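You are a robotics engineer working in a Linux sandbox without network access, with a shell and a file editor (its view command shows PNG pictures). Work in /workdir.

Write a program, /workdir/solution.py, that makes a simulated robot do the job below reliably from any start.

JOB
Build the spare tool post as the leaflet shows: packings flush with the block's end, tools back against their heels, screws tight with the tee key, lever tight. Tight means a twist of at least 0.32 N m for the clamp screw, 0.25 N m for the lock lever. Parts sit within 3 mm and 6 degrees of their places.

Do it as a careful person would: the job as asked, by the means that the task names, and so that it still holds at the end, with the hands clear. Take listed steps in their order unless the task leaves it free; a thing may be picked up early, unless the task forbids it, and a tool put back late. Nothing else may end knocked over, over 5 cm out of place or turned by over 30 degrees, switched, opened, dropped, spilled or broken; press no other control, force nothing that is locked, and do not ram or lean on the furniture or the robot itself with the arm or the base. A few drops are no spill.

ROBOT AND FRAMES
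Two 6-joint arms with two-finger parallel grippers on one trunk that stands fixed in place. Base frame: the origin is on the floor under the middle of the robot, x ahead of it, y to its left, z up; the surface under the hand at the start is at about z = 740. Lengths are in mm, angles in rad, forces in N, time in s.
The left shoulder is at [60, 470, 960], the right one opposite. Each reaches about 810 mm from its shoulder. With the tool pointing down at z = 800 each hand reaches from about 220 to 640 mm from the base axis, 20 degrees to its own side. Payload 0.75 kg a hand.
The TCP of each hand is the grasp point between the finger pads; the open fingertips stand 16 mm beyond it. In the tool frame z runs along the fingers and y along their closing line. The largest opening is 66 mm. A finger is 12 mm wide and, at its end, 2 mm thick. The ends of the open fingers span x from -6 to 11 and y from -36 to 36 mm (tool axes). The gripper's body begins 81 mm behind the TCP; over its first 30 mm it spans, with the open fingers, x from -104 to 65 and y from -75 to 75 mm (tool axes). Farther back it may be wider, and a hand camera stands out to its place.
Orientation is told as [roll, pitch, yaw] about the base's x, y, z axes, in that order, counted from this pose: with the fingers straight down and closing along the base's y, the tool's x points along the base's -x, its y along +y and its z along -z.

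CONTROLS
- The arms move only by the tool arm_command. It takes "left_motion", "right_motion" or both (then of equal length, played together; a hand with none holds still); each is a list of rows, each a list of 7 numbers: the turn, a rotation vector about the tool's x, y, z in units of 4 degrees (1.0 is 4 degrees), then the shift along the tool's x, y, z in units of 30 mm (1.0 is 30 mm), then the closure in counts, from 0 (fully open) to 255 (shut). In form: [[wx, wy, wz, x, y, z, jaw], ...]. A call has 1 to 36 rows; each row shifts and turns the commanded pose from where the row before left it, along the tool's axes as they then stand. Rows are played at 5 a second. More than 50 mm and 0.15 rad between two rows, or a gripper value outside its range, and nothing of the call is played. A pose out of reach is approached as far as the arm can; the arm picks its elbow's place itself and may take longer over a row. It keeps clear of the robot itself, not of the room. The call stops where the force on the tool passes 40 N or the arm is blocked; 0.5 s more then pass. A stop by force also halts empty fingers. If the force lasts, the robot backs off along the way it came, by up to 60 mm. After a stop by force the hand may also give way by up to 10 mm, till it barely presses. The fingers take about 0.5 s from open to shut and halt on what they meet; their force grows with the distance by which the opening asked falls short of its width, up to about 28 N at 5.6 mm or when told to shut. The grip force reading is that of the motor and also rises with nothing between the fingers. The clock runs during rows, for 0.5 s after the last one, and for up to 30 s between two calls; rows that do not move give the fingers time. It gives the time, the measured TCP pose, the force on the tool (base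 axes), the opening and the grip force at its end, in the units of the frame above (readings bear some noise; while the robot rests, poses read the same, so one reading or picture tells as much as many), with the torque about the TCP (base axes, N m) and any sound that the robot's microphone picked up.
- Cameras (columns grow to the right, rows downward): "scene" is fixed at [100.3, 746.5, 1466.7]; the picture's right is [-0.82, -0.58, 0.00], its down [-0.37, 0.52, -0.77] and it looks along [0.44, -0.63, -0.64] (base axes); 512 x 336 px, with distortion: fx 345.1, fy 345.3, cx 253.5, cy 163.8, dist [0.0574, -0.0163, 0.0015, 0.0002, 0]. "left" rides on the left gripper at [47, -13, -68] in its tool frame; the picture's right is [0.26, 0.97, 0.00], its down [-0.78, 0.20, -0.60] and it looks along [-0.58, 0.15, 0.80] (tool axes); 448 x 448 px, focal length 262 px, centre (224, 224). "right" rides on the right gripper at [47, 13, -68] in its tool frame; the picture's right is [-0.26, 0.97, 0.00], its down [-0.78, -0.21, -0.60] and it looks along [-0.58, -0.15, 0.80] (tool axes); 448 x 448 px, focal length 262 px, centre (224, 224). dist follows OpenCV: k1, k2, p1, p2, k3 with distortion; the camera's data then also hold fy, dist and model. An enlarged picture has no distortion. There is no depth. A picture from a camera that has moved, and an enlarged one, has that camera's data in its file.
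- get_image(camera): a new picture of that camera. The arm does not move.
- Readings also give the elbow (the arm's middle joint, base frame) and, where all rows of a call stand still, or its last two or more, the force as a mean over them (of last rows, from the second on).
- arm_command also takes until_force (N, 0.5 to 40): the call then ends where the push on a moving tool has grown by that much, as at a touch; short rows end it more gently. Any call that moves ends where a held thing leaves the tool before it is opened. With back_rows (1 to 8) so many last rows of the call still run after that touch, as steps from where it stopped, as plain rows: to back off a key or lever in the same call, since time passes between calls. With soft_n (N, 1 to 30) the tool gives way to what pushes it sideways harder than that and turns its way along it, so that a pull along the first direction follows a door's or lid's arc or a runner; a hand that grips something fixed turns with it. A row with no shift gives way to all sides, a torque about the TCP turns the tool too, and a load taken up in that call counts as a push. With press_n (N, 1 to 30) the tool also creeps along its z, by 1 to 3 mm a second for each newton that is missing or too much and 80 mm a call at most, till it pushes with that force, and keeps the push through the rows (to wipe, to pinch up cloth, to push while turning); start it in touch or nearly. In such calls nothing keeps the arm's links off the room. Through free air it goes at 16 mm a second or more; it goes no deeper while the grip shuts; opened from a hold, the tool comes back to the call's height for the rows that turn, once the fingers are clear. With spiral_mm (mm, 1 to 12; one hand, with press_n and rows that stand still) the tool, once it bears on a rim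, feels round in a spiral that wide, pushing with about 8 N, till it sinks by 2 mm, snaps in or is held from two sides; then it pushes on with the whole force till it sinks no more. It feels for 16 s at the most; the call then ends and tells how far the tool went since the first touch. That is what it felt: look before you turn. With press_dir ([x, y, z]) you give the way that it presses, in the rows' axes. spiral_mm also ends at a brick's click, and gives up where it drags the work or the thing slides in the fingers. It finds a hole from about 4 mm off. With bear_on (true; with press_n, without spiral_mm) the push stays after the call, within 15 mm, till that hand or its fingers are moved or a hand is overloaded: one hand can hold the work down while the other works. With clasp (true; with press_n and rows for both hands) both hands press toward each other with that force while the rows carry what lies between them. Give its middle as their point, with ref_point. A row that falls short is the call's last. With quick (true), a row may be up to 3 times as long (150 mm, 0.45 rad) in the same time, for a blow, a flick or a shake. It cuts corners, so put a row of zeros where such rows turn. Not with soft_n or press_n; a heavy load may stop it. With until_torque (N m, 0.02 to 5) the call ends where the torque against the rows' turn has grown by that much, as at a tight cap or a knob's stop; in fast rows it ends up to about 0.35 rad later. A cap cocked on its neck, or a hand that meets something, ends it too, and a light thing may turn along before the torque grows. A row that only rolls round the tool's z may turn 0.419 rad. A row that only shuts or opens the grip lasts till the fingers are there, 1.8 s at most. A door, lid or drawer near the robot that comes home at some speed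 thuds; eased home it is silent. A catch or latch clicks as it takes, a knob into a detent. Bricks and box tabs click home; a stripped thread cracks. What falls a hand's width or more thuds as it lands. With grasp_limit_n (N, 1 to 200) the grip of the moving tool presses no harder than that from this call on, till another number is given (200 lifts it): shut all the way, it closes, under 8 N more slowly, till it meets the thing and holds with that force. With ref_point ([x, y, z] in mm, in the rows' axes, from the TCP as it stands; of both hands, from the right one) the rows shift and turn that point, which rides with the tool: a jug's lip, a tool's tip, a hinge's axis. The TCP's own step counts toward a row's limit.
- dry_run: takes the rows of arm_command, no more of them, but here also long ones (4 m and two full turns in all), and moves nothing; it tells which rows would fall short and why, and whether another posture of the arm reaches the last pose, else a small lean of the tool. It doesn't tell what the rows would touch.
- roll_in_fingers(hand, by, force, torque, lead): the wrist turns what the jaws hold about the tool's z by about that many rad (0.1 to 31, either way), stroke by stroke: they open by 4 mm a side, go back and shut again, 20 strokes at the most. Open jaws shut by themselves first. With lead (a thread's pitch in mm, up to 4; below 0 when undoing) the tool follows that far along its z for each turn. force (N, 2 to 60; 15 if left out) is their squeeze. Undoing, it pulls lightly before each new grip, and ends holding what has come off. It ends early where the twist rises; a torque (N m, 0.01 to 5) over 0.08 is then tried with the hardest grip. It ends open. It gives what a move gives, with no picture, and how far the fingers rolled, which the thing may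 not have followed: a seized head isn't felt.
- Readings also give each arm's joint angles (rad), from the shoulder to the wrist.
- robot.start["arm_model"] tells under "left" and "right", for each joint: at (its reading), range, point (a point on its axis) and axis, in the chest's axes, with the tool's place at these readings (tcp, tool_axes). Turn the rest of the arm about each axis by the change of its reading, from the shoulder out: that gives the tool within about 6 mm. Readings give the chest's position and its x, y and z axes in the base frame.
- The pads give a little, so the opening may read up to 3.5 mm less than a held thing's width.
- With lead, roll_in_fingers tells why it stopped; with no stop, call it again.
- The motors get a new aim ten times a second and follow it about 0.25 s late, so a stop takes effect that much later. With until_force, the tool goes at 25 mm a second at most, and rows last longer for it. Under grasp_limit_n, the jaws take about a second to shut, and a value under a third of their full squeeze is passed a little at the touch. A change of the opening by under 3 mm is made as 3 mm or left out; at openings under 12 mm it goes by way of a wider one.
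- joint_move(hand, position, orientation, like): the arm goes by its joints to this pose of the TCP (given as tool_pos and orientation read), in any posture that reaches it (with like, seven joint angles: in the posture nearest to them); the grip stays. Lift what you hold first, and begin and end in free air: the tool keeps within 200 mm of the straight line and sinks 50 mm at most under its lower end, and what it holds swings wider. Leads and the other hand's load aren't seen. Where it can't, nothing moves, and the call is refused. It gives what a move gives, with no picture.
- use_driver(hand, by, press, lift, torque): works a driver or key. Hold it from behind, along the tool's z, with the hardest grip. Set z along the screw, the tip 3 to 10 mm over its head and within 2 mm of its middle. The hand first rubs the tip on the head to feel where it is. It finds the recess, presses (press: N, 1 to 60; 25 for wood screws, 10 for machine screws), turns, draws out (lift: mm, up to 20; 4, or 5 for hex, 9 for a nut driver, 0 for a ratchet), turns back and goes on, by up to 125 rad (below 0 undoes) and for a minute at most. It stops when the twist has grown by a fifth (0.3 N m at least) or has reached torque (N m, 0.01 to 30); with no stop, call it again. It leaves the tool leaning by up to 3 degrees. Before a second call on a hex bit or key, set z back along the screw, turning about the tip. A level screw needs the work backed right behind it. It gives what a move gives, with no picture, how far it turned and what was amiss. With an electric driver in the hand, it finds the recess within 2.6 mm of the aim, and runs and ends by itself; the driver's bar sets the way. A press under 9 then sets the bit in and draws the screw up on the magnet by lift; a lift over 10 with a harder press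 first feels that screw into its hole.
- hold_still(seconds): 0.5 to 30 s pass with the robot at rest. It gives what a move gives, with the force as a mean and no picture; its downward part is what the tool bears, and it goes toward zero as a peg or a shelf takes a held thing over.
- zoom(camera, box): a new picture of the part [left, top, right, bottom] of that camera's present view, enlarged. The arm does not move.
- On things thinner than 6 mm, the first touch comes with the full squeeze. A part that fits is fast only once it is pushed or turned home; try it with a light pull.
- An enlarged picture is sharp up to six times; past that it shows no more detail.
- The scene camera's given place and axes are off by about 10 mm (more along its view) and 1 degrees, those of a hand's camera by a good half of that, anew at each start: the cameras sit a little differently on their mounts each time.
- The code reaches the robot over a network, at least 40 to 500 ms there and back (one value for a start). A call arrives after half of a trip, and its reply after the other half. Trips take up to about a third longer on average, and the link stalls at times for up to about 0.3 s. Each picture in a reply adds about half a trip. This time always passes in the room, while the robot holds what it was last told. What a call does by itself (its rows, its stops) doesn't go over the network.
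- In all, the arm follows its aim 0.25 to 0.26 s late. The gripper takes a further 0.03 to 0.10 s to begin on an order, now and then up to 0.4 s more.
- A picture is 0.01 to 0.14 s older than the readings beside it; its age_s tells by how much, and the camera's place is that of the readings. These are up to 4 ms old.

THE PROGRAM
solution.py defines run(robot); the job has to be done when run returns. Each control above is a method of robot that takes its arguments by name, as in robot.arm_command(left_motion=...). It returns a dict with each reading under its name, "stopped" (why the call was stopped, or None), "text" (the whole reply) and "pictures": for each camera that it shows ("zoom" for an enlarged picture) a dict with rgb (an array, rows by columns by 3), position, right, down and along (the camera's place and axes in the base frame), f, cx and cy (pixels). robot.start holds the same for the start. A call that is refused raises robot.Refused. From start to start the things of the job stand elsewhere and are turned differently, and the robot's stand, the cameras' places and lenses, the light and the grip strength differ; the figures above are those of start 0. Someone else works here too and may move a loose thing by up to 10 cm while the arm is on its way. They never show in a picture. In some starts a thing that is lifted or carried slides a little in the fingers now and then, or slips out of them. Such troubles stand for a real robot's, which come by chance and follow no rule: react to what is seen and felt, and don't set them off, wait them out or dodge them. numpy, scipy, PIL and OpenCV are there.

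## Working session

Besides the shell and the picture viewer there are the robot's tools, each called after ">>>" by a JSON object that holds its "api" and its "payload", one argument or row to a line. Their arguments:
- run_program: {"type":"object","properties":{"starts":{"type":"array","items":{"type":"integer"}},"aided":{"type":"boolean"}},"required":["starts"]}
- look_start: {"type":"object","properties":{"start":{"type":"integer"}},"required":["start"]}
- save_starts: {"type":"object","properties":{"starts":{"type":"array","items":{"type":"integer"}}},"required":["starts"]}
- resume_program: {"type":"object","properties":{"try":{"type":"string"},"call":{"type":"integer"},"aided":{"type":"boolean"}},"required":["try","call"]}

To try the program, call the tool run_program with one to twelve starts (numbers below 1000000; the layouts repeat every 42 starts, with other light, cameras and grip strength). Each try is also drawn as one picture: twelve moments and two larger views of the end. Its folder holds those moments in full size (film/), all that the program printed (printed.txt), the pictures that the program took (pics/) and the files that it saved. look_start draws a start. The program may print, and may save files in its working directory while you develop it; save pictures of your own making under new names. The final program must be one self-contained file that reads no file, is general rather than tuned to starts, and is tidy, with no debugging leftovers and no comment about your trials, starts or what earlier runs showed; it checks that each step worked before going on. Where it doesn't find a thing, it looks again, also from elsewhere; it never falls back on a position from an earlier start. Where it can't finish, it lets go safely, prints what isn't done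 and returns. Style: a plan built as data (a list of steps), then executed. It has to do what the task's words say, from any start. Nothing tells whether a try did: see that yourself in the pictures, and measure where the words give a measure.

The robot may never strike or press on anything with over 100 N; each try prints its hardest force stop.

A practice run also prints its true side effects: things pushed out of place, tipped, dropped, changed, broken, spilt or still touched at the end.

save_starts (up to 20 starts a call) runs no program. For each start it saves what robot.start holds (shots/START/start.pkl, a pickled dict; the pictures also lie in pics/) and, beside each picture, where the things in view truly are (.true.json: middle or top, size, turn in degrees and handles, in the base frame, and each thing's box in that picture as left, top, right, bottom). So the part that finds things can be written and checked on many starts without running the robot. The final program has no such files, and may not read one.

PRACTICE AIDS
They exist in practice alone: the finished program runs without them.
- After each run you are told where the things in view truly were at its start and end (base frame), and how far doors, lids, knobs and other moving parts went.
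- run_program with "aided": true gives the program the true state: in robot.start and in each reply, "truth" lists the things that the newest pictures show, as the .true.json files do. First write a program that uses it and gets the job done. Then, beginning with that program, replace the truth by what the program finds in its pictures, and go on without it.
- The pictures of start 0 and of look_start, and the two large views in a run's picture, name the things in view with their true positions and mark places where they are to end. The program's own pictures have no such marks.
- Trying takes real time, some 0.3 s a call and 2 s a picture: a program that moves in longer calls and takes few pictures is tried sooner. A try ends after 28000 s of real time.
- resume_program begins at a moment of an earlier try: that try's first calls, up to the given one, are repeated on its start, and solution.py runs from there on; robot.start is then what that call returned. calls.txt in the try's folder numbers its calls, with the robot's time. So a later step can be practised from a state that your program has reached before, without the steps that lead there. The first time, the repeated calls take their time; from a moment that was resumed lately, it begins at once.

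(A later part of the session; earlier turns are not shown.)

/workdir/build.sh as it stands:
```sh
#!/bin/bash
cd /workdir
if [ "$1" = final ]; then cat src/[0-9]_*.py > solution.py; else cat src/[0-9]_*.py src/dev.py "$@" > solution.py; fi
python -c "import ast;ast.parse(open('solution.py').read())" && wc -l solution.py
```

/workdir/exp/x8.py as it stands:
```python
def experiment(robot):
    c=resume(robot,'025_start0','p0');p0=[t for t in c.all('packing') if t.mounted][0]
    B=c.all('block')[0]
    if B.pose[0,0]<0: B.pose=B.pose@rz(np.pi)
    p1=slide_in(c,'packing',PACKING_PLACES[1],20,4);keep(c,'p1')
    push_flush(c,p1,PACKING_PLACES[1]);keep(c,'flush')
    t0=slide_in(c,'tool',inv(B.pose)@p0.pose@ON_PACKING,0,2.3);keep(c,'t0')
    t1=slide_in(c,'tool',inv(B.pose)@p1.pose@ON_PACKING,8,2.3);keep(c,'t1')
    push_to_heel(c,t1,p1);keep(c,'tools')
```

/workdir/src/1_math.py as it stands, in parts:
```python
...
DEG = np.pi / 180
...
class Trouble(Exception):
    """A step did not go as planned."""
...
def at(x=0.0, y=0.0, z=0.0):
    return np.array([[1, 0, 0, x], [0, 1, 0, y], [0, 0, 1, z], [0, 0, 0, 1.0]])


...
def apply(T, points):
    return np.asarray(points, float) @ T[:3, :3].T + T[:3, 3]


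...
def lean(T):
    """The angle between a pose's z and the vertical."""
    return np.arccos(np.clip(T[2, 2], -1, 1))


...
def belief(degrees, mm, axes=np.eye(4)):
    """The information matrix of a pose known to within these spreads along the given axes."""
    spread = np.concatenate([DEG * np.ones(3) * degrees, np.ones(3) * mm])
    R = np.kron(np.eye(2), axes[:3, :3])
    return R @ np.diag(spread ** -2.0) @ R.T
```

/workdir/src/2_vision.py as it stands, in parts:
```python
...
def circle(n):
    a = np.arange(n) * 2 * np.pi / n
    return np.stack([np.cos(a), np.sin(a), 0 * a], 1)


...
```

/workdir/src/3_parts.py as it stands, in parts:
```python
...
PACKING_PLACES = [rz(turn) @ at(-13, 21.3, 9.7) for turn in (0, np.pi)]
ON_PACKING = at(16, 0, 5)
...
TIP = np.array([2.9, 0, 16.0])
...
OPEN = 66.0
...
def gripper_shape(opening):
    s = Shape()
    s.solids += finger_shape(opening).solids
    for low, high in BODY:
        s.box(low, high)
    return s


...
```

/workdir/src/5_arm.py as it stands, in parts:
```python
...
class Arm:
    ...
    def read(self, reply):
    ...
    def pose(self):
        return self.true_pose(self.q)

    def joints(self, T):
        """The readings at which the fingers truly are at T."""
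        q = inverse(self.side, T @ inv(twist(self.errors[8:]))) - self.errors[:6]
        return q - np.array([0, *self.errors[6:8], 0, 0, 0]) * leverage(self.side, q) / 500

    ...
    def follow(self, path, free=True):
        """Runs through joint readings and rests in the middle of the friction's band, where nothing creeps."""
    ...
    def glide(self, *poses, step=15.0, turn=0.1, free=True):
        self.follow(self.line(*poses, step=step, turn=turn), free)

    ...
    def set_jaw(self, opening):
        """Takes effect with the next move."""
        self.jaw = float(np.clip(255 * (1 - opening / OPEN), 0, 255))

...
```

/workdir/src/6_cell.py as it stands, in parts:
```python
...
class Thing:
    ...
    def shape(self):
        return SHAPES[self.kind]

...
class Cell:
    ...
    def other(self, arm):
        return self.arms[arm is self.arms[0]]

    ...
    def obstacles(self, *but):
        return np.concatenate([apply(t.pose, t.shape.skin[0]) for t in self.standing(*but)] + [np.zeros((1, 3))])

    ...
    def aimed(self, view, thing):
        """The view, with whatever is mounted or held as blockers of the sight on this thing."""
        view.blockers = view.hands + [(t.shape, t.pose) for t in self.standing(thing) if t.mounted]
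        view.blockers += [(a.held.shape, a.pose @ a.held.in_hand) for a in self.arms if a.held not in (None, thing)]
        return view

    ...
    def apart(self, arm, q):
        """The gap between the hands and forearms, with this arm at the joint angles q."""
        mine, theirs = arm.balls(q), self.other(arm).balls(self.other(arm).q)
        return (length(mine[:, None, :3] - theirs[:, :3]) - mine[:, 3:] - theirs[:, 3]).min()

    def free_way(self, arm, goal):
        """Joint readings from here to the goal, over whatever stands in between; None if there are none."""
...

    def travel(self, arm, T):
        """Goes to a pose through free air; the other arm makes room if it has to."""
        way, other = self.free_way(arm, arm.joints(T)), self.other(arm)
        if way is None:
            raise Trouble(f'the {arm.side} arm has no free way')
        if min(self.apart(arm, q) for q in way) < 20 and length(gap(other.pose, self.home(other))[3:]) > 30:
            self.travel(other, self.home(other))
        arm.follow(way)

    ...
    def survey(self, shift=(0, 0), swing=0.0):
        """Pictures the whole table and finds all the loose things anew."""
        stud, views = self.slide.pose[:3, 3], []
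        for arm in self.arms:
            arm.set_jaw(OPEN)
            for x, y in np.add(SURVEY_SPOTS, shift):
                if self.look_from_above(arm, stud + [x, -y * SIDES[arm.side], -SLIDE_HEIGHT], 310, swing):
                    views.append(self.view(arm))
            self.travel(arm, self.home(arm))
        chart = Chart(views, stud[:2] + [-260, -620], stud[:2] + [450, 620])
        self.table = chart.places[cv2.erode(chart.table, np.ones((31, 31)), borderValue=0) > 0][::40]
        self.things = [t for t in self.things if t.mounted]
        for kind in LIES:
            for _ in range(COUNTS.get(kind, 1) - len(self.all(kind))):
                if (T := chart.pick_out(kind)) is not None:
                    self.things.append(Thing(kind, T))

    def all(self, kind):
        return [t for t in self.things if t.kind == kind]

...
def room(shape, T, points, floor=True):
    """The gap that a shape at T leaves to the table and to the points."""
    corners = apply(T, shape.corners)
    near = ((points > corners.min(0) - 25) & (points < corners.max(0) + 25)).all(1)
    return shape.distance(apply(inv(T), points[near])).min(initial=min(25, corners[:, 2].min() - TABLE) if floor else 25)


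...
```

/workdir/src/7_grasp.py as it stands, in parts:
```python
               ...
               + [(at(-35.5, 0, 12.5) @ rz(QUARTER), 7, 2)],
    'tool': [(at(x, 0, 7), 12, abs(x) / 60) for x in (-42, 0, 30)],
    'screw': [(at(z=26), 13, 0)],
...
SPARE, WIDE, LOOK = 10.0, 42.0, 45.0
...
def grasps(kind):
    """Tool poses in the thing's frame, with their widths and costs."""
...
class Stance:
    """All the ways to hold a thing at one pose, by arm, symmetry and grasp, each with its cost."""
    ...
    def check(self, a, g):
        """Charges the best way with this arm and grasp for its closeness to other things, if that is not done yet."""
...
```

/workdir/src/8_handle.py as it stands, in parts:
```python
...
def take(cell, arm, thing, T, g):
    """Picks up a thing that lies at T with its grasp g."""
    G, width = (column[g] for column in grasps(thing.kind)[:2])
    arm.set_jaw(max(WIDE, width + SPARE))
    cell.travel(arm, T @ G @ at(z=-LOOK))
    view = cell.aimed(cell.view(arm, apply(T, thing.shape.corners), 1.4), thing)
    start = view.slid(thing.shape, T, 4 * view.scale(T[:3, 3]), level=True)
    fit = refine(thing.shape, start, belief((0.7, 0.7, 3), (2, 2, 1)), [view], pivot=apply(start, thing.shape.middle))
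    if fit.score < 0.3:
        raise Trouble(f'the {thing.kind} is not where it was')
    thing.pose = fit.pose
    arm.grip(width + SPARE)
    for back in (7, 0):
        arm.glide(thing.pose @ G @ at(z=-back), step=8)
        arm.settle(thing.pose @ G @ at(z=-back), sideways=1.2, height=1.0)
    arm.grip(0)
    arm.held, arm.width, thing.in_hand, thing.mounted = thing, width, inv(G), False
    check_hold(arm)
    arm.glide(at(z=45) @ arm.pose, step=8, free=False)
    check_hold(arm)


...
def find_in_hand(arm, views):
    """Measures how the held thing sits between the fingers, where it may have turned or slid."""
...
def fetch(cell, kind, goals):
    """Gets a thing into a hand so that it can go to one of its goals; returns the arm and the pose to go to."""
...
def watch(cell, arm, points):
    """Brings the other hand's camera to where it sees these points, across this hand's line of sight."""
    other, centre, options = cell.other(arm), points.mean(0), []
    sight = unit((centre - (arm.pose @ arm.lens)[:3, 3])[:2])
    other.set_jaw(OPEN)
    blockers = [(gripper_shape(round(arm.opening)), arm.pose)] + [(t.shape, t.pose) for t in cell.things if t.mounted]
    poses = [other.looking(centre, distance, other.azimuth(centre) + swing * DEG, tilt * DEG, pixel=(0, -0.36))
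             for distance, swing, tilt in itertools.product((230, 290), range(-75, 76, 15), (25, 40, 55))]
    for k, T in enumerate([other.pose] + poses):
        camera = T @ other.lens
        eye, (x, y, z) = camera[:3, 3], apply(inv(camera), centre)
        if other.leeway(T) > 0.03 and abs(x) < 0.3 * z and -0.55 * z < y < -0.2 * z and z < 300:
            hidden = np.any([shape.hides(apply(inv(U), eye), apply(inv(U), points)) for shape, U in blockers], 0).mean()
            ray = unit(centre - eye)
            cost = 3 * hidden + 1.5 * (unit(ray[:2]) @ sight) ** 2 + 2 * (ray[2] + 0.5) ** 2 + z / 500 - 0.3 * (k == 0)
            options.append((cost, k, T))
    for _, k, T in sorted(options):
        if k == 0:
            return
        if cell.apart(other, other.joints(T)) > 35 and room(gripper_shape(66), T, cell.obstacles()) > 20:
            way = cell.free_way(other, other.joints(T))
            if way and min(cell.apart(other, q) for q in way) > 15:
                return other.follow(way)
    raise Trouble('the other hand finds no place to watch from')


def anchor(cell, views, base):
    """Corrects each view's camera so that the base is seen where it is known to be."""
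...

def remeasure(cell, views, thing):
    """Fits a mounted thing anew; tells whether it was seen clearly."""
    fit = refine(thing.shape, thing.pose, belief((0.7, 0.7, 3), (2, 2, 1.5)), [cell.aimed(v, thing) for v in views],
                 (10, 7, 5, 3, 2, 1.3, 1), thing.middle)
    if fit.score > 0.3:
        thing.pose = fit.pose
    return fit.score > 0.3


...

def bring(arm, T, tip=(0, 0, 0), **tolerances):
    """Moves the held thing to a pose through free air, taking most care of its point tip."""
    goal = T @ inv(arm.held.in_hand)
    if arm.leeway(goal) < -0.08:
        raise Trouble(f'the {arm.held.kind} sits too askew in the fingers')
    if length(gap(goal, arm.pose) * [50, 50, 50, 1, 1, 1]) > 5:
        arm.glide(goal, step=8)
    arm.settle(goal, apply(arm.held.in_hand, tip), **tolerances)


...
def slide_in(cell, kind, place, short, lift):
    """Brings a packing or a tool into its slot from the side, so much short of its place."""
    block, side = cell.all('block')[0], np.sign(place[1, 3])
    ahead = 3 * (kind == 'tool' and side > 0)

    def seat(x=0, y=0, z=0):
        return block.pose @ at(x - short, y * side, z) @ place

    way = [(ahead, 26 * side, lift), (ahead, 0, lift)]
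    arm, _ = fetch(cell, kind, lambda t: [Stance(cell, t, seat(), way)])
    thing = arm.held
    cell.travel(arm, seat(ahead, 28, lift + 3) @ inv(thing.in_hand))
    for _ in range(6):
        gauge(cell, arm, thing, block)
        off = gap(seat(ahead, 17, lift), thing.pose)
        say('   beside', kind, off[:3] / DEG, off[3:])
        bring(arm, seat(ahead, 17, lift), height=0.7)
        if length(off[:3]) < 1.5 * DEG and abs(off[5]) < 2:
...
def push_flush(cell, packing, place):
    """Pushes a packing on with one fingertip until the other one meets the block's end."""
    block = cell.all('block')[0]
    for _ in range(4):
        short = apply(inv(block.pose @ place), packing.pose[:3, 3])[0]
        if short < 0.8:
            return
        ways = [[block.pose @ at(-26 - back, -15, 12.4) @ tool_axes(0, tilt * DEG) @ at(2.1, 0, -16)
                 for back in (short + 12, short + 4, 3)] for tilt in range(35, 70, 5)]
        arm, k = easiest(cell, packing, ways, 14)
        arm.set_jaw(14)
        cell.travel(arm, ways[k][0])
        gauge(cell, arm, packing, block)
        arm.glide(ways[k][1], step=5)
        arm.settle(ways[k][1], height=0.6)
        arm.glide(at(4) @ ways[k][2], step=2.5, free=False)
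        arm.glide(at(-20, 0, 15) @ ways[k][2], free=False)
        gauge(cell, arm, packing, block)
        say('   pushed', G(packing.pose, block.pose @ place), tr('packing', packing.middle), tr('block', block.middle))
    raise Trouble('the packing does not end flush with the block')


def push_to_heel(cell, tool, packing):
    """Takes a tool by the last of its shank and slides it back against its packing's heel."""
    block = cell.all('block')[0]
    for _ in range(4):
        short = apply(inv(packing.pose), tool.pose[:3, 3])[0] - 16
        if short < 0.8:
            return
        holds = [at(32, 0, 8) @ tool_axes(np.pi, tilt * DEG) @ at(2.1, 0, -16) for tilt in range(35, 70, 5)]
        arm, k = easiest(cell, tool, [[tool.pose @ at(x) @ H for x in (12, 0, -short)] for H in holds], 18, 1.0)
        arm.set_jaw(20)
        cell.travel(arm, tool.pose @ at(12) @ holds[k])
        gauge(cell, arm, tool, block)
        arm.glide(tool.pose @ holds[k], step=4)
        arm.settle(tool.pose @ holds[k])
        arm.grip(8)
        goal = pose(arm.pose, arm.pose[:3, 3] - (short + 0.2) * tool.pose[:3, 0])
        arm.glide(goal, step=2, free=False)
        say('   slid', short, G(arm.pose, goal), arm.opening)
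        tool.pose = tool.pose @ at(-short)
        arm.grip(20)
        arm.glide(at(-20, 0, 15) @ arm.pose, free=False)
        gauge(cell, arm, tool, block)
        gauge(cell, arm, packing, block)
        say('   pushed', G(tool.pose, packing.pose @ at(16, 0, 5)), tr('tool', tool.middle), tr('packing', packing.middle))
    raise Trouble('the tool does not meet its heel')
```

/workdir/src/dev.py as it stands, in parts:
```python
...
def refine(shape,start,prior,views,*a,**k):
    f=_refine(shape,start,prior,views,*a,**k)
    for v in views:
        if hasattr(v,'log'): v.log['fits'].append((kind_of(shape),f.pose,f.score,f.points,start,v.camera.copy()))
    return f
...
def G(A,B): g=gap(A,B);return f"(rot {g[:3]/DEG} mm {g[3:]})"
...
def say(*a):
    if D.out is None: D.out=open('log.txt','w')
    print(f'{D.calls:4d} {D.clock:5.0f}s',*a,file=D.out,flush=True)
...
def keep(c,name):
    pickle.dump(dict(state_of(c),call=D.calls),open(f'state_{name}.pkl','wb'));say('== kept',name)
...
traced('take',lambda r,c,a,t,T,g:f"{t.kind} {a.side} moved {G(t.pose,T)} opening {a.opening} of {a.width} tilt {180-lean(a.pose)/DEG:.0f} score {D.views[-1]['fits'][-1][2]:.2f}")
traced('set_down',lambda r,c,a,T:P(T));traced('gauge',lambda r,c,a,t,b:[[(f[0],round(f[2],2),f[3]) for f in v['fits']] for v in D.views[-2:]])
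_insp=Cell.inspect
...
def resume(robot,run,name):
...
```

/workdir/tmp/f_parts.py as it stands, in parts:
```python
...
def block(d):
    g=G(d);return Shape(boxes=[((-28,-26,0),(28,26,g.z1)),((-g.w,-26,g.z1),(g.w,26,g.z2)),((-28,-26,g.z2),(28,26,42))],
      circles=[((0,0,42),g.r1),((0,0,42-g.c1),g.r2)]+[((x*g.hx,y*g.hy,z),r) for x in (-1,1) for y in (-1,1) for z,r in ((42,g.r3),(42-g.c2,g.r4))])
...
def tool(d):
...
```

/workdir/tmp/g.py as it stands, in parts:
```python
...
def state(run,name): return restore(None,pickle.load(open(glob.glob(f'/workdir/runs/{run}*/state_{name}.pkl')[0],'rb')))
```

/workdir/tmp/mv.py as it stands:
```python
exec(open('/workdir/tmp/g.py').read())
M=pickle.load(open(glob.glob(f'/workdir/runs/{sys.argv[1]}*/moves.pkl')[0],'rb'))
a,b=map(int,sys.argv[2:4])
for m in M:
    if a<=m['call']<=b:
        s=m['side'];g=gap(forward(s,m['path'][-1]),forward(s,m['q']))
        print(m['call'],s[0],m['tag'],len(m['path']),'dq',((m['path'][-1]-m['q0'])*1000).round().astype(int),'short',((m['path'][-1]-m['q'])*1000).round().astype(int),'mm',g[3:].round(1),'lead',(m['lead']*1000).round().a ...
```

View /workdir/tmp/m.png

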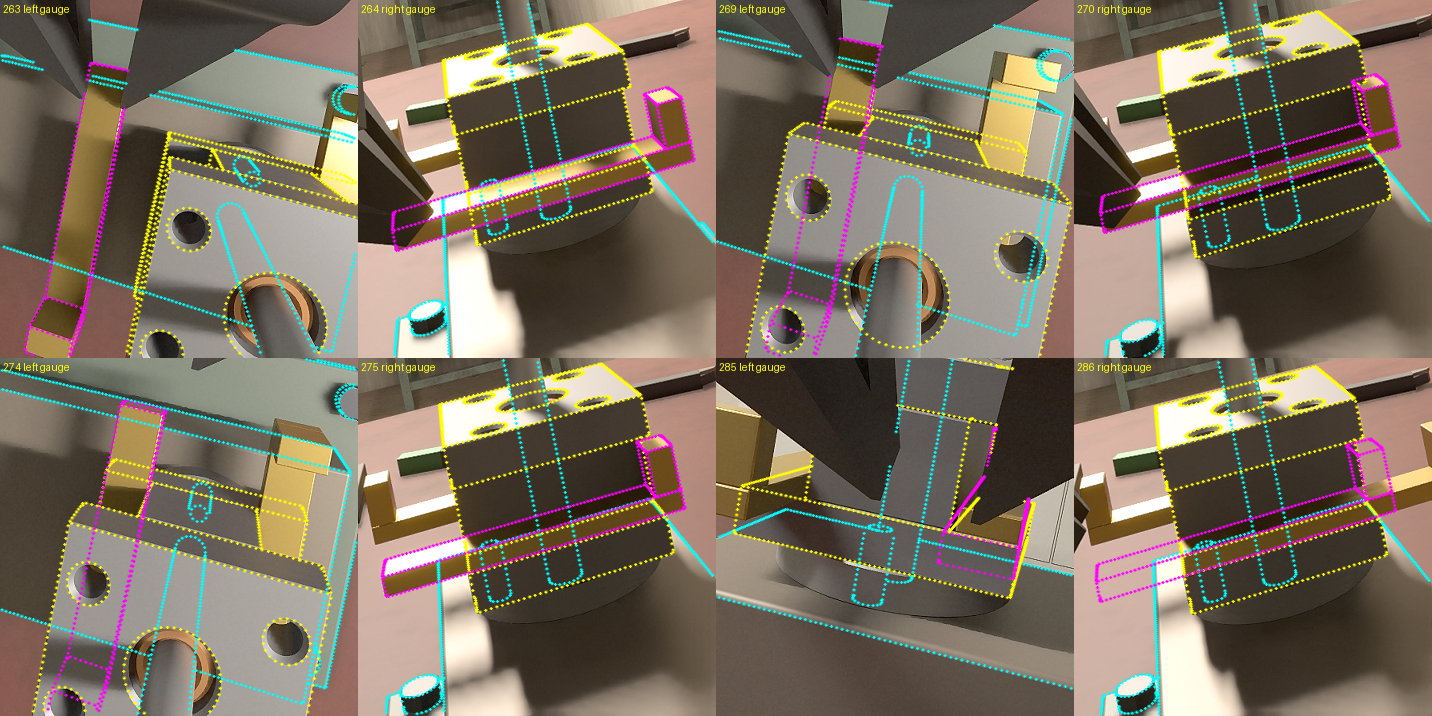

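```bash
cd /workdir && python - <<'E'
s=open('src/8_handle.py').read()
a=s.index("def remeasure(");b=s.index("def bring(")
s=s[:a]+'''def remeasure(cell, views, thing, guesses=()):
    """Fits a mounted thing anew, from its last pose and from the guesses; tells whether it was seen clearly."""
    views = [cell.aimed(view, thing) for view in views]
    fits = [refine(thing.shape, T, belief((0.7, 0.7, 3), (2, 2, 1.5)), views, (10, 7, 5, 3, 2, 1.3, 1),
                   apply(T, thing.shape.middle)) for T in (thing.pose, *guesses)]
    fit = max(fits, key=lambda f: f.score)
    if fit.score > 0.3:
        thing.pose = fit.pose
    return fit.score > 0.3


def gauge(cell, arm, thing, base, guesses=()):
    """Measures a thing against its base with both cameras."""
    held = thing is arm.held
    points = apply(arm.pose @ thing.in_hand if held else thing.pose, thing.shape.corners)
    watch(cell, arm, points[::max(1, len(points) // 24)])
    points = np.concatenate([points, apply(cell.slide.pose, 36 * circle(8)), *[apply(T, thing.shape.corners) for T in guesses]])
    views = [cell.view(a, points, 1.1) for a in cell.arms]
    for view in views:
        view.target = points.mean(0)
    anchor(cell, views, cell.slide)
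    if base is not cell.slide and remeasure(cell, views, base):
        anchor(cell, views, base)
    if held:
        return find_in_hand(arm, [cell.aimed(view, thing) for view in views])
    if not remeasure(cell, views, thing, guesses):
        raise Trouble(f'the {thing.kind} is not seen in its place')


'''+s[b:]
s=s.replace("""        gauge(cell, arm, packing, block)
        say('   pushed', G(packing""","""        gauge(cell, arm, packing, block, [block.pose @ place @ at(x) for x in np.arange(0, short, 4)])
        say('   pushed', G(packing""")
s=s.replace("        tool.pose = tool.pose @ at(-short)\n","")
s=s.replace("""        gauge(cell, arm, tool, block)
        gauge(cell, arm, packing, block)
""","""        gauge(cell, arm, tool, block, [tool.pose @ at(-short * k) for k in (0.5, 1)])
        gauge(cell, arm, packing, block)
""")
open('src/8_handle.py','w').write(s)
s=open('exp/x8.py').read()
s=s.replace("""c=resume(robot,'025_start0','p0');p0=[t for t in c.all('packing') if t.mounted][0]""","""c=resume(robot,'026_start0','p1');p0,p1=sorted(c.all('packing'),key=lambda t:-t.pose[1,3])""").replace("    p1=slide_in(c,'packing',PACKING_PLACES[1],20,4);keep(c,'p1')\n","")
open('exp/x8.py','w').write(s)
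E
./build.sh exp/x8.py
```

```text
1651 solution.py
```

>>> {"api": "resume_program", "payload": {
  "try": "026_start0",
  "call": 275,
  "aided": true
}}

```text
start 0: the program ran to its end; ended at 675 s after 13 calls; force stops 0; side effects: none; picture: runs/027_start0/film.png
truly, at the start (base frame, mm): bronze pivot sleeve middle [442.0, 23.0, 764.0], turned 88.0 degrees; seating ring middle [723.0, 318.0, 744.0], turned 32.0 degrees; slotted tool block middle [529.0, 233.0, 761.0], turned 90.0 degrees; heeled packing middle [431.0, 447.0, 748.0], turned -113.0 degrees; green lathe tool middle [679.0, 426.0, 746.0], turned -100.0 degrees; heeled packing middle [402.0, 303.0, 748.0], turned 177.0 degrees; green lathe tool middle [540.0, 388.0, 746.0], turned -107.0 degrees; tall post collar middle [542.0, -382.0, 754.0], turned 34.0 degrees; brass thrust washer middle [659.0, -107.0, 762.0], turned -126.0 degrees; clamp screw middle [412.0, -49.0, 745.0], turned -64.0 degrees; clamp screw middle [546.0, -171.0, 745.0], turned -115.0 degrees; clamp screw middle [367.0, -268.0, 745.0], turned 87.0 degrees; clamp screw middle [370.0, -354.0, 745.0], turned 96.0 degrees; lock lever middle [650.0, -264.0, 751.0], turned -16.0 degrees; screw block middle [450.0, -280.0, 751.0], turned -90.0 degrees; washer peg middle [659.0, -107.0, 752.0], turned -126.0 degrees
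truly, at the end (base frame, mm): bronze pivot sleeve middle [560.0, 30.0, 818.0], turned 119.0 degrees; seating ring middle [560.0, 30.0, 798.0], turned -90.0 degrees; slotted tool block middle [561.0, 30.0, 823.0], turned 90.0 degrees; heeled packing middle [574.0, 9.0, 820.0], turned 91.0 degrees; green lathe tool middle [679.0, 426.0, 746.0], turned -100.0 degrees; heeled packing middle [548.0, 51.0, 820.0], turned -89.0 degrees; green lathe tool middle [540.0, 388.0, 746.0], turned -107.0 degrees; tall post collar middle [542.0, -382.0, 754.0], turned 34.0 degrees; brass thrust washer middle [659.0, -107.0, 762.0], turned -126.0 degrees; clamp screw middle [412.0, -49.0, 745.0], turned -64.0 degrees; lock lever middle [650.0, -264.0, 751.0], turned -16.0 degrees; washer peg middle [659.0, -107.0, 752.0], turned -126.0 degrees; screw block middle [450.0, -280.0, 751.0], turned -90.0 degrees; key block middle [690.0, -361.0, 757.0], turned -66.0 degrees; tool post leaflet middle [870.0, -11.0, 873.0], turned -92.0 degrees; packing rest middle [450.0, 360.0, 747.0], turned -90.0 degrees
```

```bash
cd /workdir && ./L
```

```text
/workdir/runs/027_start0
 288 674s Traceback (most recent call last):
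 File "solution.py", line 1601, in run
 try: experiment(robot)
 File "solution.py", line 1648, in experiment
 push_flush(c,p1,PACKING_PLACES[1]);keep(c,'flush')
 File "solution.py", line 1502, in push_flush
 gauge(cell, arm, packing, block, [block.pose @ place @ at(x) for x in np.arange(0, short, 4)])
 File "solution.py", line 1618, in g
 if info: say(' ',name,info(r,*a))
TypeError: <lambda>() takes 5 positional arguments but 6 were given

 288 674s real 83 cpu 2
```

```bash
cd /workdir && sed -i "s/traced('gauge',lambda r,c,a,t,b:/traced('gauge',lambda r,c,a,t,*b:/" src/dev.py && ./build.sh exp/x8.py
```

```text
1651 solution.py
```

>>> {"api": "resume_program", "payload": {
  "try": "026_start0",
  "call": 275,
  "aided": true
}}

```text
start 0: the program ran to its end; ended at 684 s after 16 calls; force stops 0; side effects: none; picture: runs/028_start0/film.png
truly, at the start (base frame, mm): bronze pivot sleeve middle [442.0, 23.0, 764.0], turned 88.0 degrees; seating ring middle [723.0, 318.0, 744.0], turned 32.0 degrees; slotted tool block middle [529.0, 233.0, 761.0], turned 90.0 degrees; heeled packing middle [431.0, 447.0, 748.0], turned -113.0 degrees; green lathe tool middle [679.0, 426.0, 746.0], turned -100.0 degrees; heeled packing middle [402.0, 303.0, 748.0], turned 177.0 degrees; green lathe tool middle [540.0, 388.0, 746.0], turned -107.0 degrees; tall post collar middle [542.0, -382.0, 754.0], turned 34.0 degrees; brass thrust washer middle [659.0, -107.0, 762.0], turned -126.0 degrees; clamp screw middle [412.0, -49.0, 745.0], turned -64.0 degrees; clamp screw middle [546.0, -171.0, 745.0], turned -115.0 degrees; clamp screw middle [367.0, -268.0, 745.0], turned 87.0 degrees; clamp screw middle [370.0, -354.0, 745.0], turned 96.0 degrees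; lock lever middle [650.0, -264.0, 751.0], turned -16.0 degrees; screw block middle [450.0, -280.0, 751.0], turned -90.0 degrees; washer peg middle [659.0, -107.0, 752.0], turned -126.0 degrees
truly, at the end (base frame, mm): bronze pivot sleeve middle [560.0, 30.0, 818.0], turned 119.0 degrees; seating ring middle [560.0, 30.0, 798.0], turned -90.0 degrees; slotted tool block middle [561.0, 30.0, 823.0], turned 90.0 degrees; heeled packing middle [574.0, 9.0, 820.0], turned 91.0 degrees; green lathe tool middle [679.0, 426.0, 746.0], turned -100.0 degrees; heeled packing middle [548.0, 54.0, 820.0], turned -96.0 degrees; green lathe tool middle [540.0, 388.0, 746.0], turned -107.0 degrees; tall post collar middle [542.0, -382.0, 754.0], turned 34.0 degrees; brass thrust washer middle [659.0, -107.0, 762.0], turned -126.0 degrees; clamp screw middle [412.0, -49.0, 745.0], turned -64.0 degrees; clamp screw middle [546.0, -171.0, 745.0], turned -115.0 degrees; clamp screw middle [370.0, -354.0, 745.0], turned 96.0 degrees; lock lever middle [650.0, -264.0, 751.0], turned -16.0 degrees; packing rest middle [450.0, 360.0, 747.0], turned -90.0 degrees; washer peg middle [659.0, -107.0, 752.0], turned -126.0 degrees; screw block middle [450.0, -280.0, 751.0], turned -90.0 degrees
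```

```bash
cd /workdir && ./L
```

```text
/workdir/runs/028_start0
 287 672s pushed (rot [ 0.03 -0.22 1.05] mm [0.54 0.66 0.04]) ([574.0, 9.0, 820.0], 91.0, 0) ([561.0, 30.0, 823.0], 90.0, 0)
 287 672s == kept flush
 291 683s inspect tool True [535.0 389.7 739.6 | -0.4 -0.3 -16.7] (rot [-0.12 -0.17 0.04] mm [ 0.01 0.63 -0.39])
 291 683s Traceback (most recent call last):
 File "solution.py", line 1601, in run
 try: experiment(robot)
 File "solution.py", line 1649, in experiment
 t0=slide_in(c,'tool',inv(B.pose)@p0.pose@ON_PACKING,0,2.3);keep(c,'t0')
 File "solution.py", line 1459, in slide_in
 arm, _ = fetch(cell, kind, lambda t: [Stance(cell, t, seat(), way)])
 File "solution.py", line 1323, in fetch
 arm, g, T, end = plan_transfer(cell, thing, stances := goals(thing))
 File "solution.py", line 1251, in plan_transfer
 raise Trouble(f'there is no way to take the {thing.kind} to its place')
<run_path>.Trouble: there is no way to take the tool to its place

 291 683s real 31 cpu 4
```

```bash
cd /workdir && python - <<'E'
s=open('src/7_grasp.py').read()
s=s.replace("[(at(x, 0, 7), 12, abs(x) / 60) for x in (-42, 0, 30)]","[(at(x, 0, z), 12, abs(x) / 60) for x, z in ((-40, 9), (-40, 10.5), (0, 7), (30, 7))]")
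open('src/7_grasp.py','w').write(s)
s=open('src/8_handle.py').read()
s=s.replace("ahead = 3 * (kind","ahead = 2 * (kind")
s=s.replace("""    way = [(ahead, 26 * side, lift), (ahead, 0, lift)]
    arm, _ = fetch(cell, kind, lambda t: [Stance(cell, t, seat(), way)])""","""    arm, _ = fetch(cell, kind, lambda t: [Stance(cell, t, seat(ahead, 0, lift), [26 * side * Y])])""")
s=s.replace("""    arm.set_jaw(max(WIDE, width + SPARE))
    cell.travel(arm, T @ G @ at(z=-LOOK))""","""    cell.travel(arm, T @ G @ at(z=-LOOK), max(WIDE, width + SPARE))""")
s=s.replace("""        arm.set_jaw(14)
        cell.travel(arm, ways[k][0])""","""        cell.travel(arm, ways[k][0], 14)""")
s=s.replace("""        arm.set_jaw(20)
        cell.travel(arm, tool.pose @ at(12) @ holds[k])""","""        cell.travel(arm, tool.pose @ at(12) @ holds[k], 20)""")
s=s.replace("    other.set_jaw(OPEN)\n","")
s=s.replace("""        if k == 0:
            return
        if cell.apart(other, other.joints(T)) > 35 and room(gripper_shape(66), T, cell.obstacles()) > 20:
            way = cell.free_way(other, other.joints(T))
            if way and min(cell.apart(other, q) for q in way) > 15:
                return other.follow(way)
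""","""        if k == 0 and other.jaw == 0:
            return
        if cell.apart(other, other.joints(T)) > 35 and room(gripper_shape(66), T, cell.obstacles()) > 20:
            cell.open_jaw(other, OPEN)
            way = cell.free_way(other, other.joints(T))
            if way and min(cell.apart(other, q) for q in way) > 15:
                return other.follow(way)
""")
open('src/8_handle.py','w').write(s)
s=open('src/6_cell.py').read()
s=s.replace('''    def travel(self, arm, T):
        """Goes to a pose through free air; the other arm makes room if it has to."""
''','''    def open_jaw(self, arm, opening):
        """Sets an empty hand's opening for its next move, after drawing back to where there is room for it."""
        points = self.obstacles()
        back = next((b for b in range(0, 80, 20) if room(gripper_shape(round(opening)), arm.pose @ at(z=-b), points) > 8), 80)
        if back:
            arm.glide(arm.pose @ at(z=-back), step=10)
        arm.set_jaw(opening)

    def travel(self, arm, T, opening=OPEN):
        """Goes to a pose through free air; the other arm makes room if it has to."""
        if not arm.held:
            self.open_jaw(arm, opening)
''')
s=s.replace("            arm.set_jaw(OPEN)\n","").replace("        arm.set_jaw(OPEN)\n","")
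open('src/6_cell.py','w').write(s)
s=open('exp/x8.py').read()
s=s.replace("resume(robot,'026_start0','p1')","resume(robot,'028_start0','flush')").replace("    push_flush(c,p1,PACKING_PLACES[1]);keep(c,'flush')\n","")
open('exp/x8.py','w').write(s)
E
cat > tmp/t.py <<'E'
exec(open('/workdir/tmp/g.py').read())
c=state('028','flush');B=c.all('block')[0];th=c.all('tool')[0]
G=grasps('tool')[0]
for T,s in ((B.pose@at(2,0,2.3)@PACKING_PLACES[0]@ON_PACKING,1),(B.pose@at(-8,0,2.3)@PACKING_PLACES[1]@ON_PACKING,-1)):
  g=Stance(c,th,T,[26*s*Y])
  for a in (0,1):
    out=set()
    for k in np.flatnonzero(np.isfinite(g.costs[a,0])):
        g.check(a,k)
        if np.isfinite(g.costs[a,0,k]): out.add((*apply(G[k]@at(z=-2),TIP).round(1)[::2].tolist(),round(180-lean(G[k])/DEG),round(float(g.costs[a,0,k]),1)))
    print(s,a,sorted(out,key=lambda o:o[-1])[:8])
E
python tmp/t.py; ./build.sh exp/x8.py
```

```text
1 0 [(-40.0, 10.5, 22, 2.9), (-40.0, 10.5, 30, 3.1), (-40.0, 9.0, 22, 3.4), (-40.0, 10.5, 22, 3.4), (-40.0, 10.5, 38, 4.1), (-40.0, 9.0, 30, 4.4), (-40.0, 10.5, 30, 4.5), (-40.0, 10.5, 15, 4.9)]
1 1 []
-1 0 [(30.0, 7.0, 52, 2.4), (30.0, 7.0, 60, 2.5), (30.0, 7.0, 60, 2.6), (30.0, 7.0, 45, 2.6), (30.0, 7.0, 68, 2.9), (30.0, 7.0, 68, 3.2), (30.0, 7.0, 38, 3.4), (30.0, 7.0, 38, 4.7)]
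-1 1 [(30.0, 7.0, 52, 2.1), (30.0, 7.0, 45, 2.2), (30.0, 7.0, 60, 2.2), (30.0, 7.0, 60, 2.3), (30.0, 7.0, 68, 2.5), (30.0, 7.0, 38, 2.5), (30.0, 7.0, 38, 2.6), (30.0, 7.0, 68, 2.7)]
1654 solution.py
```

>>> {"api": "resume_program", "payload": {
  "try": "028_start0",
  "call": 287,
  "aided": true
}}

```text
start 0: the program ran to its end; ended at 947 s after 134 calls; force stops 0; side effects: none; picture: runs/029_start0/film.png
truly, at the start (base frame, mm): bronze pivot sleeve middle [442.0, 23.0, 764.0], turned 88.0 degrees; seating ring middle [723.0, 318.0, 744.0], turned 32.0 degrees; slotted tool block middle [529.0, 233.0, 761.0], turned 90.0 degrees; heeled packing middle [431.0, 447.0, 748.0], turned -113.0 degrees; green lathe tool middle [679.0, 426.0, 746.0], turned -100.0 degrees; heeled packing middle [402.0, 303.0, 748.0], turned 177.0 degrees; green lathe tool middle [540.0, 388.0, 746.0], turned -107.0 degrees; tall post collar middle [542.0, -382.0, 754.0], turned 34.0 degrees; brass thrust washer middle [659.0, -107.0, 762.0], turned -126.0 degrees; clamp screw middle [412.0, -49.0, 745.0], turned -64.0 degrees; clamp screw middle [546.0, -171.0, 745.0], turned -115.0 degrees; clamp screw middle [367.0, -268.0, 745.0], turned 87.0 degrees; clamp screw middle [370.0, -354.0, 745.0], turned 96.0 degrees; lock lever middle [650.0, -264.0, 751.0], turned -16.0 degrees; screw block middle [450.0, -280.0, 751.0], turned -90.0 degrees; washer peg middle [659.0, -107.0, 752.0], turned -126.0 degrees
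truly, at the end (base frame, mm): bronze pivot sleeve middle [560.0, 30.0, 818.0], turned 119.0 degrees; seating ring middle [560.0, 30.0, 798.0], turned -90.0 degrees; slotted tool block middle [560.0, 30.0, 823.0], turned 91.0 degrees; heeled packing middle [574.0, 9.0, 820.0], turned 92.0 degrees; green lathe tool middle [558.0, 8.0, 823.0], turned 92.0 degrees; heeled packing middle [547.0, 51.0, 820.0], turned -88.0 degrees; green lathe tool middle [564.0, 51.0, 823.0], turned -88.0 degrees; tall post collar middle [542.0, -382.0, 754.0], turned 34.0 degrees; brass thrust washer middle [659.0, -107.0, 762.0], turned -126.0 degrees; clamp screw middle [412.0, -49.0, 745.0], turned -64.0 degrees; clamp screw middle [546.0, -171.0, 745.0], turned -115.0 degrees; clamp screw middle [367.0, -268.0, 745.0], turned 87.0 degrees; clamp screw middle [370.0, -354.0, 745.0], turned 96.0 degrees; lock lever middle [650.0, -264.0, 751.0], turned -16.0 degrees; washer peg middle [659.0, -107.0, 752.0], turned -126.0 degrees; screw block middle [450.0, -280.0, 751.0], turned -90.0 degrees
```

```bash
cd /workdir && ./L
```

```text
/workdir/runs/029_start0
 292 686s inspect tool True [534.9 389.5 740.2 | -0.5 -0.3 -16.7] (rot [-0.21 -0.22 0.06] mm [-0.16 0.43 0.2 ])
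 301 708s take tool left moved (rot [-0.04 -0.17 0.06] mm [-0.91 0.77 -0.99]) opening 11.2 of 12 tilt 16 score 0.91
 306 725s beside tool [-0.29 -0.86 0.27] [ -0.17 -11.05 -3.05]
 312 734s beside tool [-0.59 -0.33 -0.04] [ 0.42 0.35 -1.18]
 319 746s inside (rot [ 0.7 -1.46 0.9 ] mm [ 2.48 11.13 -5.54])
 326 756s beside tool [-1. -1.9 0.11] [ 0.23 -3.69 -3.34]
 333 767s beside tool [-0.29 0.32 0.33] [-0.93 -0.06 -1.27]
 339 778s inside (rot [-0.1 -0.68 0.33] mm [ 0.28 -0.46 -1.47])
 347 792s released (rot [ 0.47 -0.74 -0.77] mm [-0.93 -0.17 0.36]) ([564.0, 51.0, 823.0], -88.0, 0) ([560.0, 30.0, 823.0], 91.0, 0)
 347 792s == kept t0
 351 804s inspect tool True [673.3 427.6 740.1 | -0.2 -0.3 -9.9] (rot [-0.68 -0.07 -0.02] mm [ 0.27 -0.69 0.09])
 359 822s take tool left moved (rot [-0.31 -0.5 -0.1 ] mm [ 0.06 -0.31 -0.3 ]) opening 11.2 of 12 tilt 24 score 0.82
 365 838s set_down [354.7 65.6 739.9 | 0.0 0.0 -150.0]
 369 846s inspect tool True [356.1 65.7 739.3 | 0.1 -0.2 -149.7] (rot [-0.22 0.12 0.3 ] mm [ 1.35 0.02 -0.6 ])
 378 874s take tool right moved (rot [-0.46 -0.45 0.22] mm [-1.27 -1.5 0.82]) opening 11.6 of 12 tilt 53 score 0.81
 382 884s beside tool [-1.03 -0.55 0.45] [-2.36 10.45 -4.28]
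 389 895s beside tool [-1.32 -0.49 0.02] [ 0.5 -0.28 -0.64]
 396 907s inside (rot [ 1.03 -0.06 -0.55] mm [ 1.69 -0.23 0.17])
 405 922s released (rot [0.86 0.1 1.2 ] mm [ 1.94 -0.32 0.02]) ([552.0, 8.0, 823.0], 91.0, 0) ([560.0, 30.0, 823.0], 91.0, 0)
 405 922s == kept t1
 415 941s slid 6.347963173227754 (rot [0.11 0.1 0. ] mm [-0.4 1.03 0.12]) 11.8
 421 945s pushed (rot [1.44 0.48 0.83] mm [-0.76 0.38 0.73]) ([558.0, 8.0, 823.0], 92.0, 0) ([574.0, 9.0, 820.0], 92.0, 0)
 421 945s == kept tools
 421 945s real 242 cpu 11
```

```bash
cd /workdir && python tmp/mv.py 029 300 345 | cut -c1-190 | sed 's/  */ /g'
```

```text
301 l take 6 dq [ 0 -114 -7 -31 121 34] short [ 0 0 -2 -8 5 9] mm [-0.3 0.8 -0.1] lead [-3 -1 -2 1 5 0] F [ 1.8 -1.2 -2.1]
303 l 55 dq [ 638 485 -1066 -309 683 -5177] short [ 0 -4 6 3 -5 2] mm [-0.6 -0.4 0.5] lead [-3 -1 -2 1 5 0] F [ 6.9 -6.9 -1. ]
304 r gauge 6 dq [ 245 -150 -107 -492 -97 718] short [-1 2 0 5 -1 -5] mm [ 0.3 0.1 -1. ] lead [ 0 2 -2 1 1 2] F [3. 1.8 0.1]
307 l 2 dq [ 17 30 -43 -12 3 25] short [ 0 -5 10 2 -7 2] mm [-0.7 -0.1 -0.1] lead [-3 -2 0 2 4 0] F [-2.9 3.8 -3.1]
308 l 1 dq [0 0 0 3 1 1] short [ 0 1 7 -6 -8 3] mm [ 0.5 1. -2.7] lead [-3 -3 2 2 2 1] F [-7.6 7.1 -2.1]
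309 l 1 dq [ 0 0 9 -6 -9 2] short [ 0 -1 4 3 1 -1] mm [-1.2 0.5 -1. ] lead [-3 -3 2 1 0 1] F [ 4.5 -4.2 -1.9]
310 l 1 dq [0 0 2 3 3 0] short [ 0 0 2 -3 -4 1] mm [ 0.5 0. -0.2] lead [-3 -3 3 1 0 1] F [-4.4 4.6 -1.8]
313 l 1 dq [ 0 0 5 -3 -7 5] short [ 0 1 8 5 -7 1] mm [-1.2 -0.1 -3. ] lead [-3 -3 4 1 -1 1] F [-8.4 8.2 -2.8]
314 l 1 dq [ 0 0 10 4 -8 2] short [ 0 0 9 -1 -5 1] mm [-0.7 1. -2.7] lead [-3 -3 6 2 -3 1] F [ 3.7 -2.1 -0.6]
315 l 1 dq [ 0 0 9 -2 -5 2] short [ 0 0 -1 -2 0 2] mm [0.6 0. 0.6] lead [-3 -3 8 2 -4 2] F [-7.5 7.3 -3.1]
316 l 1 dq [ 0 0 0 -3 -2 3] short [ 0 0 1 4 2 -1] mm [-1.2 -0.1 -0.6] lead [-3 -3 8 1 -4 2] F [ 4.5 -4.6 -0.5]
317 l 6 dq [ 17 54 -104 11 48 1] short [ 10 0 -8 10 -15 -5] mm [-2.3 -9.5 3.1] lead [-3 -3 8 2 -3 2] F [-13.4 19. -1.4]
320 l 2 dq [-18 -46 63 33 -14 -38] short [-2 -4 -1 1 2 -7] mm [0.7 0.5 2.6] lead [-3 -3 8 2 -3 2] F [ 4.6 -4.8 -0.5]
321 l 1 dq [ 0 -4 0 -3 2 -3] short [ 0 -2 7 2 -1 -1] mm [-1.1 0.7 -1. ] lead [-4 -4 8 3 -3 0] F [ 8.1 -8.2 -0.3]
322 l 1 dq [ 0 0 0 2 6 -1] short [ 0 1 -1 -4 0 -1] mm [0.7 0.4 0.2] lead [-4 -5 8 3 -3 0] F [-3.7 4.7 -2.4]
323 l 1 dq [ 0 0 0 -4 -1 -1] short [ 0 -1 0 3 3 -3] mm [-0.7 0.1 0.1] lead [-4 -5 8 2 -3 0] F [ 9.1 -8.9 -0.8]
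324 l 1 dq [ 0 0 0 2 3 -3] short [ 0 2 2 2 -6 -3] mm [ 0.1 -0.6 -1.5] lead [-4 -5 8 3 -2 -1] F [-7.9 7.5 -2.9]
327 l 1 dq [ 9 -18 58 -19 -71 29] short [ 0 5 -8 2 3 -1] mm [ 0.3 -0.7 -0.7] lead [-4 -5 8 3 -4 -2] F [-0.7 0.2 -1.5]
328 l 1 dq [ 0 2 0 1 -4 0] short [ 0 -5 3 -3 -2 -1] mm [0.6 0.3 2.2] lead [-4 -3 6 4 -3 -2] F [-4. 4.6 -3.3]
329 l 1 dq [ 0 0 -8 -3 8 -1] short [ 0 1 9 1 -2 6] mm [-1.6 1.4 -3.5] lead [-4 -4 6 3 -3 -2] F [ 4.6 -4. -0.1]
330 l 1 dq [ 0 0 11 1 -2 5] short [ 0 0 6 -3 -7 -2] mm [ 0.2 0.5 -1.6] lead [-4 -4 8 3 -4 -1] F [-7.1 6.9 -2.7]
331 l 1 dq [ 0 0 6 -3 -7 -1] short [0 0 3 4 0 1] mm [-1. -0.2 -0.9] lead [-4 -4 9 2 -5 -1] F [-5.7 5.8 -2.3]
334 l 1 dq [ 0 0 3 4 -2 5] short [-1 -1 -3 1 7 -1] mm [-0.2 0.6 1.3] lead [-4 -4 10 3 -5 -1] F [ 6.2 -6.5 -1.6]
335 l 1 dq [ 0 0 -5 0 9 1] short [ 0 1 -3 0 1 1] mm [ 0.4 -0.2 0.3] lead [-4 -4 9 4 -4 -1] F [-7.6 6.3 -3.2]
336 l 6 dq [ 18 66 -129 5 64 3] short [ 1 0 0 -4 2 2] mm [0. 0.5 0.2] lead [-4 -4 9 3 -3 -1] F [ 4.9 -5.6 -0.1]
337 r gauge 5 dq [-135 302 -179 429 135 -567] short [-1 3 -2 1 -3 -1] mm [ 1.2 -0.6 -1.4] lead [ 0 3 -2 3 1 1] F [ 1.3 0.3 -0.3]
340 l 1 dq [ 0 0 -5 9 12 -8] short [ 1 1 -4 0 3 -2] mm [-0.4 -0.5 0.3] lead [-4 -4 9 3 -3 -1] F [-0.6 1.2 -3. ]
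341 l 1 dq [ 0 0 0 3 -1 -4] short [ 0 0 -1 3 3 1] mm [-0.5 0. 0.3] lead [-4 -4 8 4 -2 -2] F [ 9.9 -10.3 0.1]
342 l 1 dq [ 0 0 -3 3 6 1] short [ 0 2 -2 -3 2 2] mm [ 0.1 0.4 -0.4] lead [-4 -4 8 4 -2 -1] F [ 9. -9.9 -0.8]
343 l 2 dq [ 1 4 0 -4 -1 4] short [-1 3 4 1 -7 0] mm [ 0.3 0.2 -2.9] lead [-4 -4 7 4 -1 -1] F [-9.2 8.1 -2.9]
345 l 6 dq [ 14 -82 14 3 69 0] short [-1 -3 -2 -2 5 1] mm [0.4 0.8 2.3] lead [-4 -4 7 4 -1 -1] F [ 6.3 -6.7 0.3]
```

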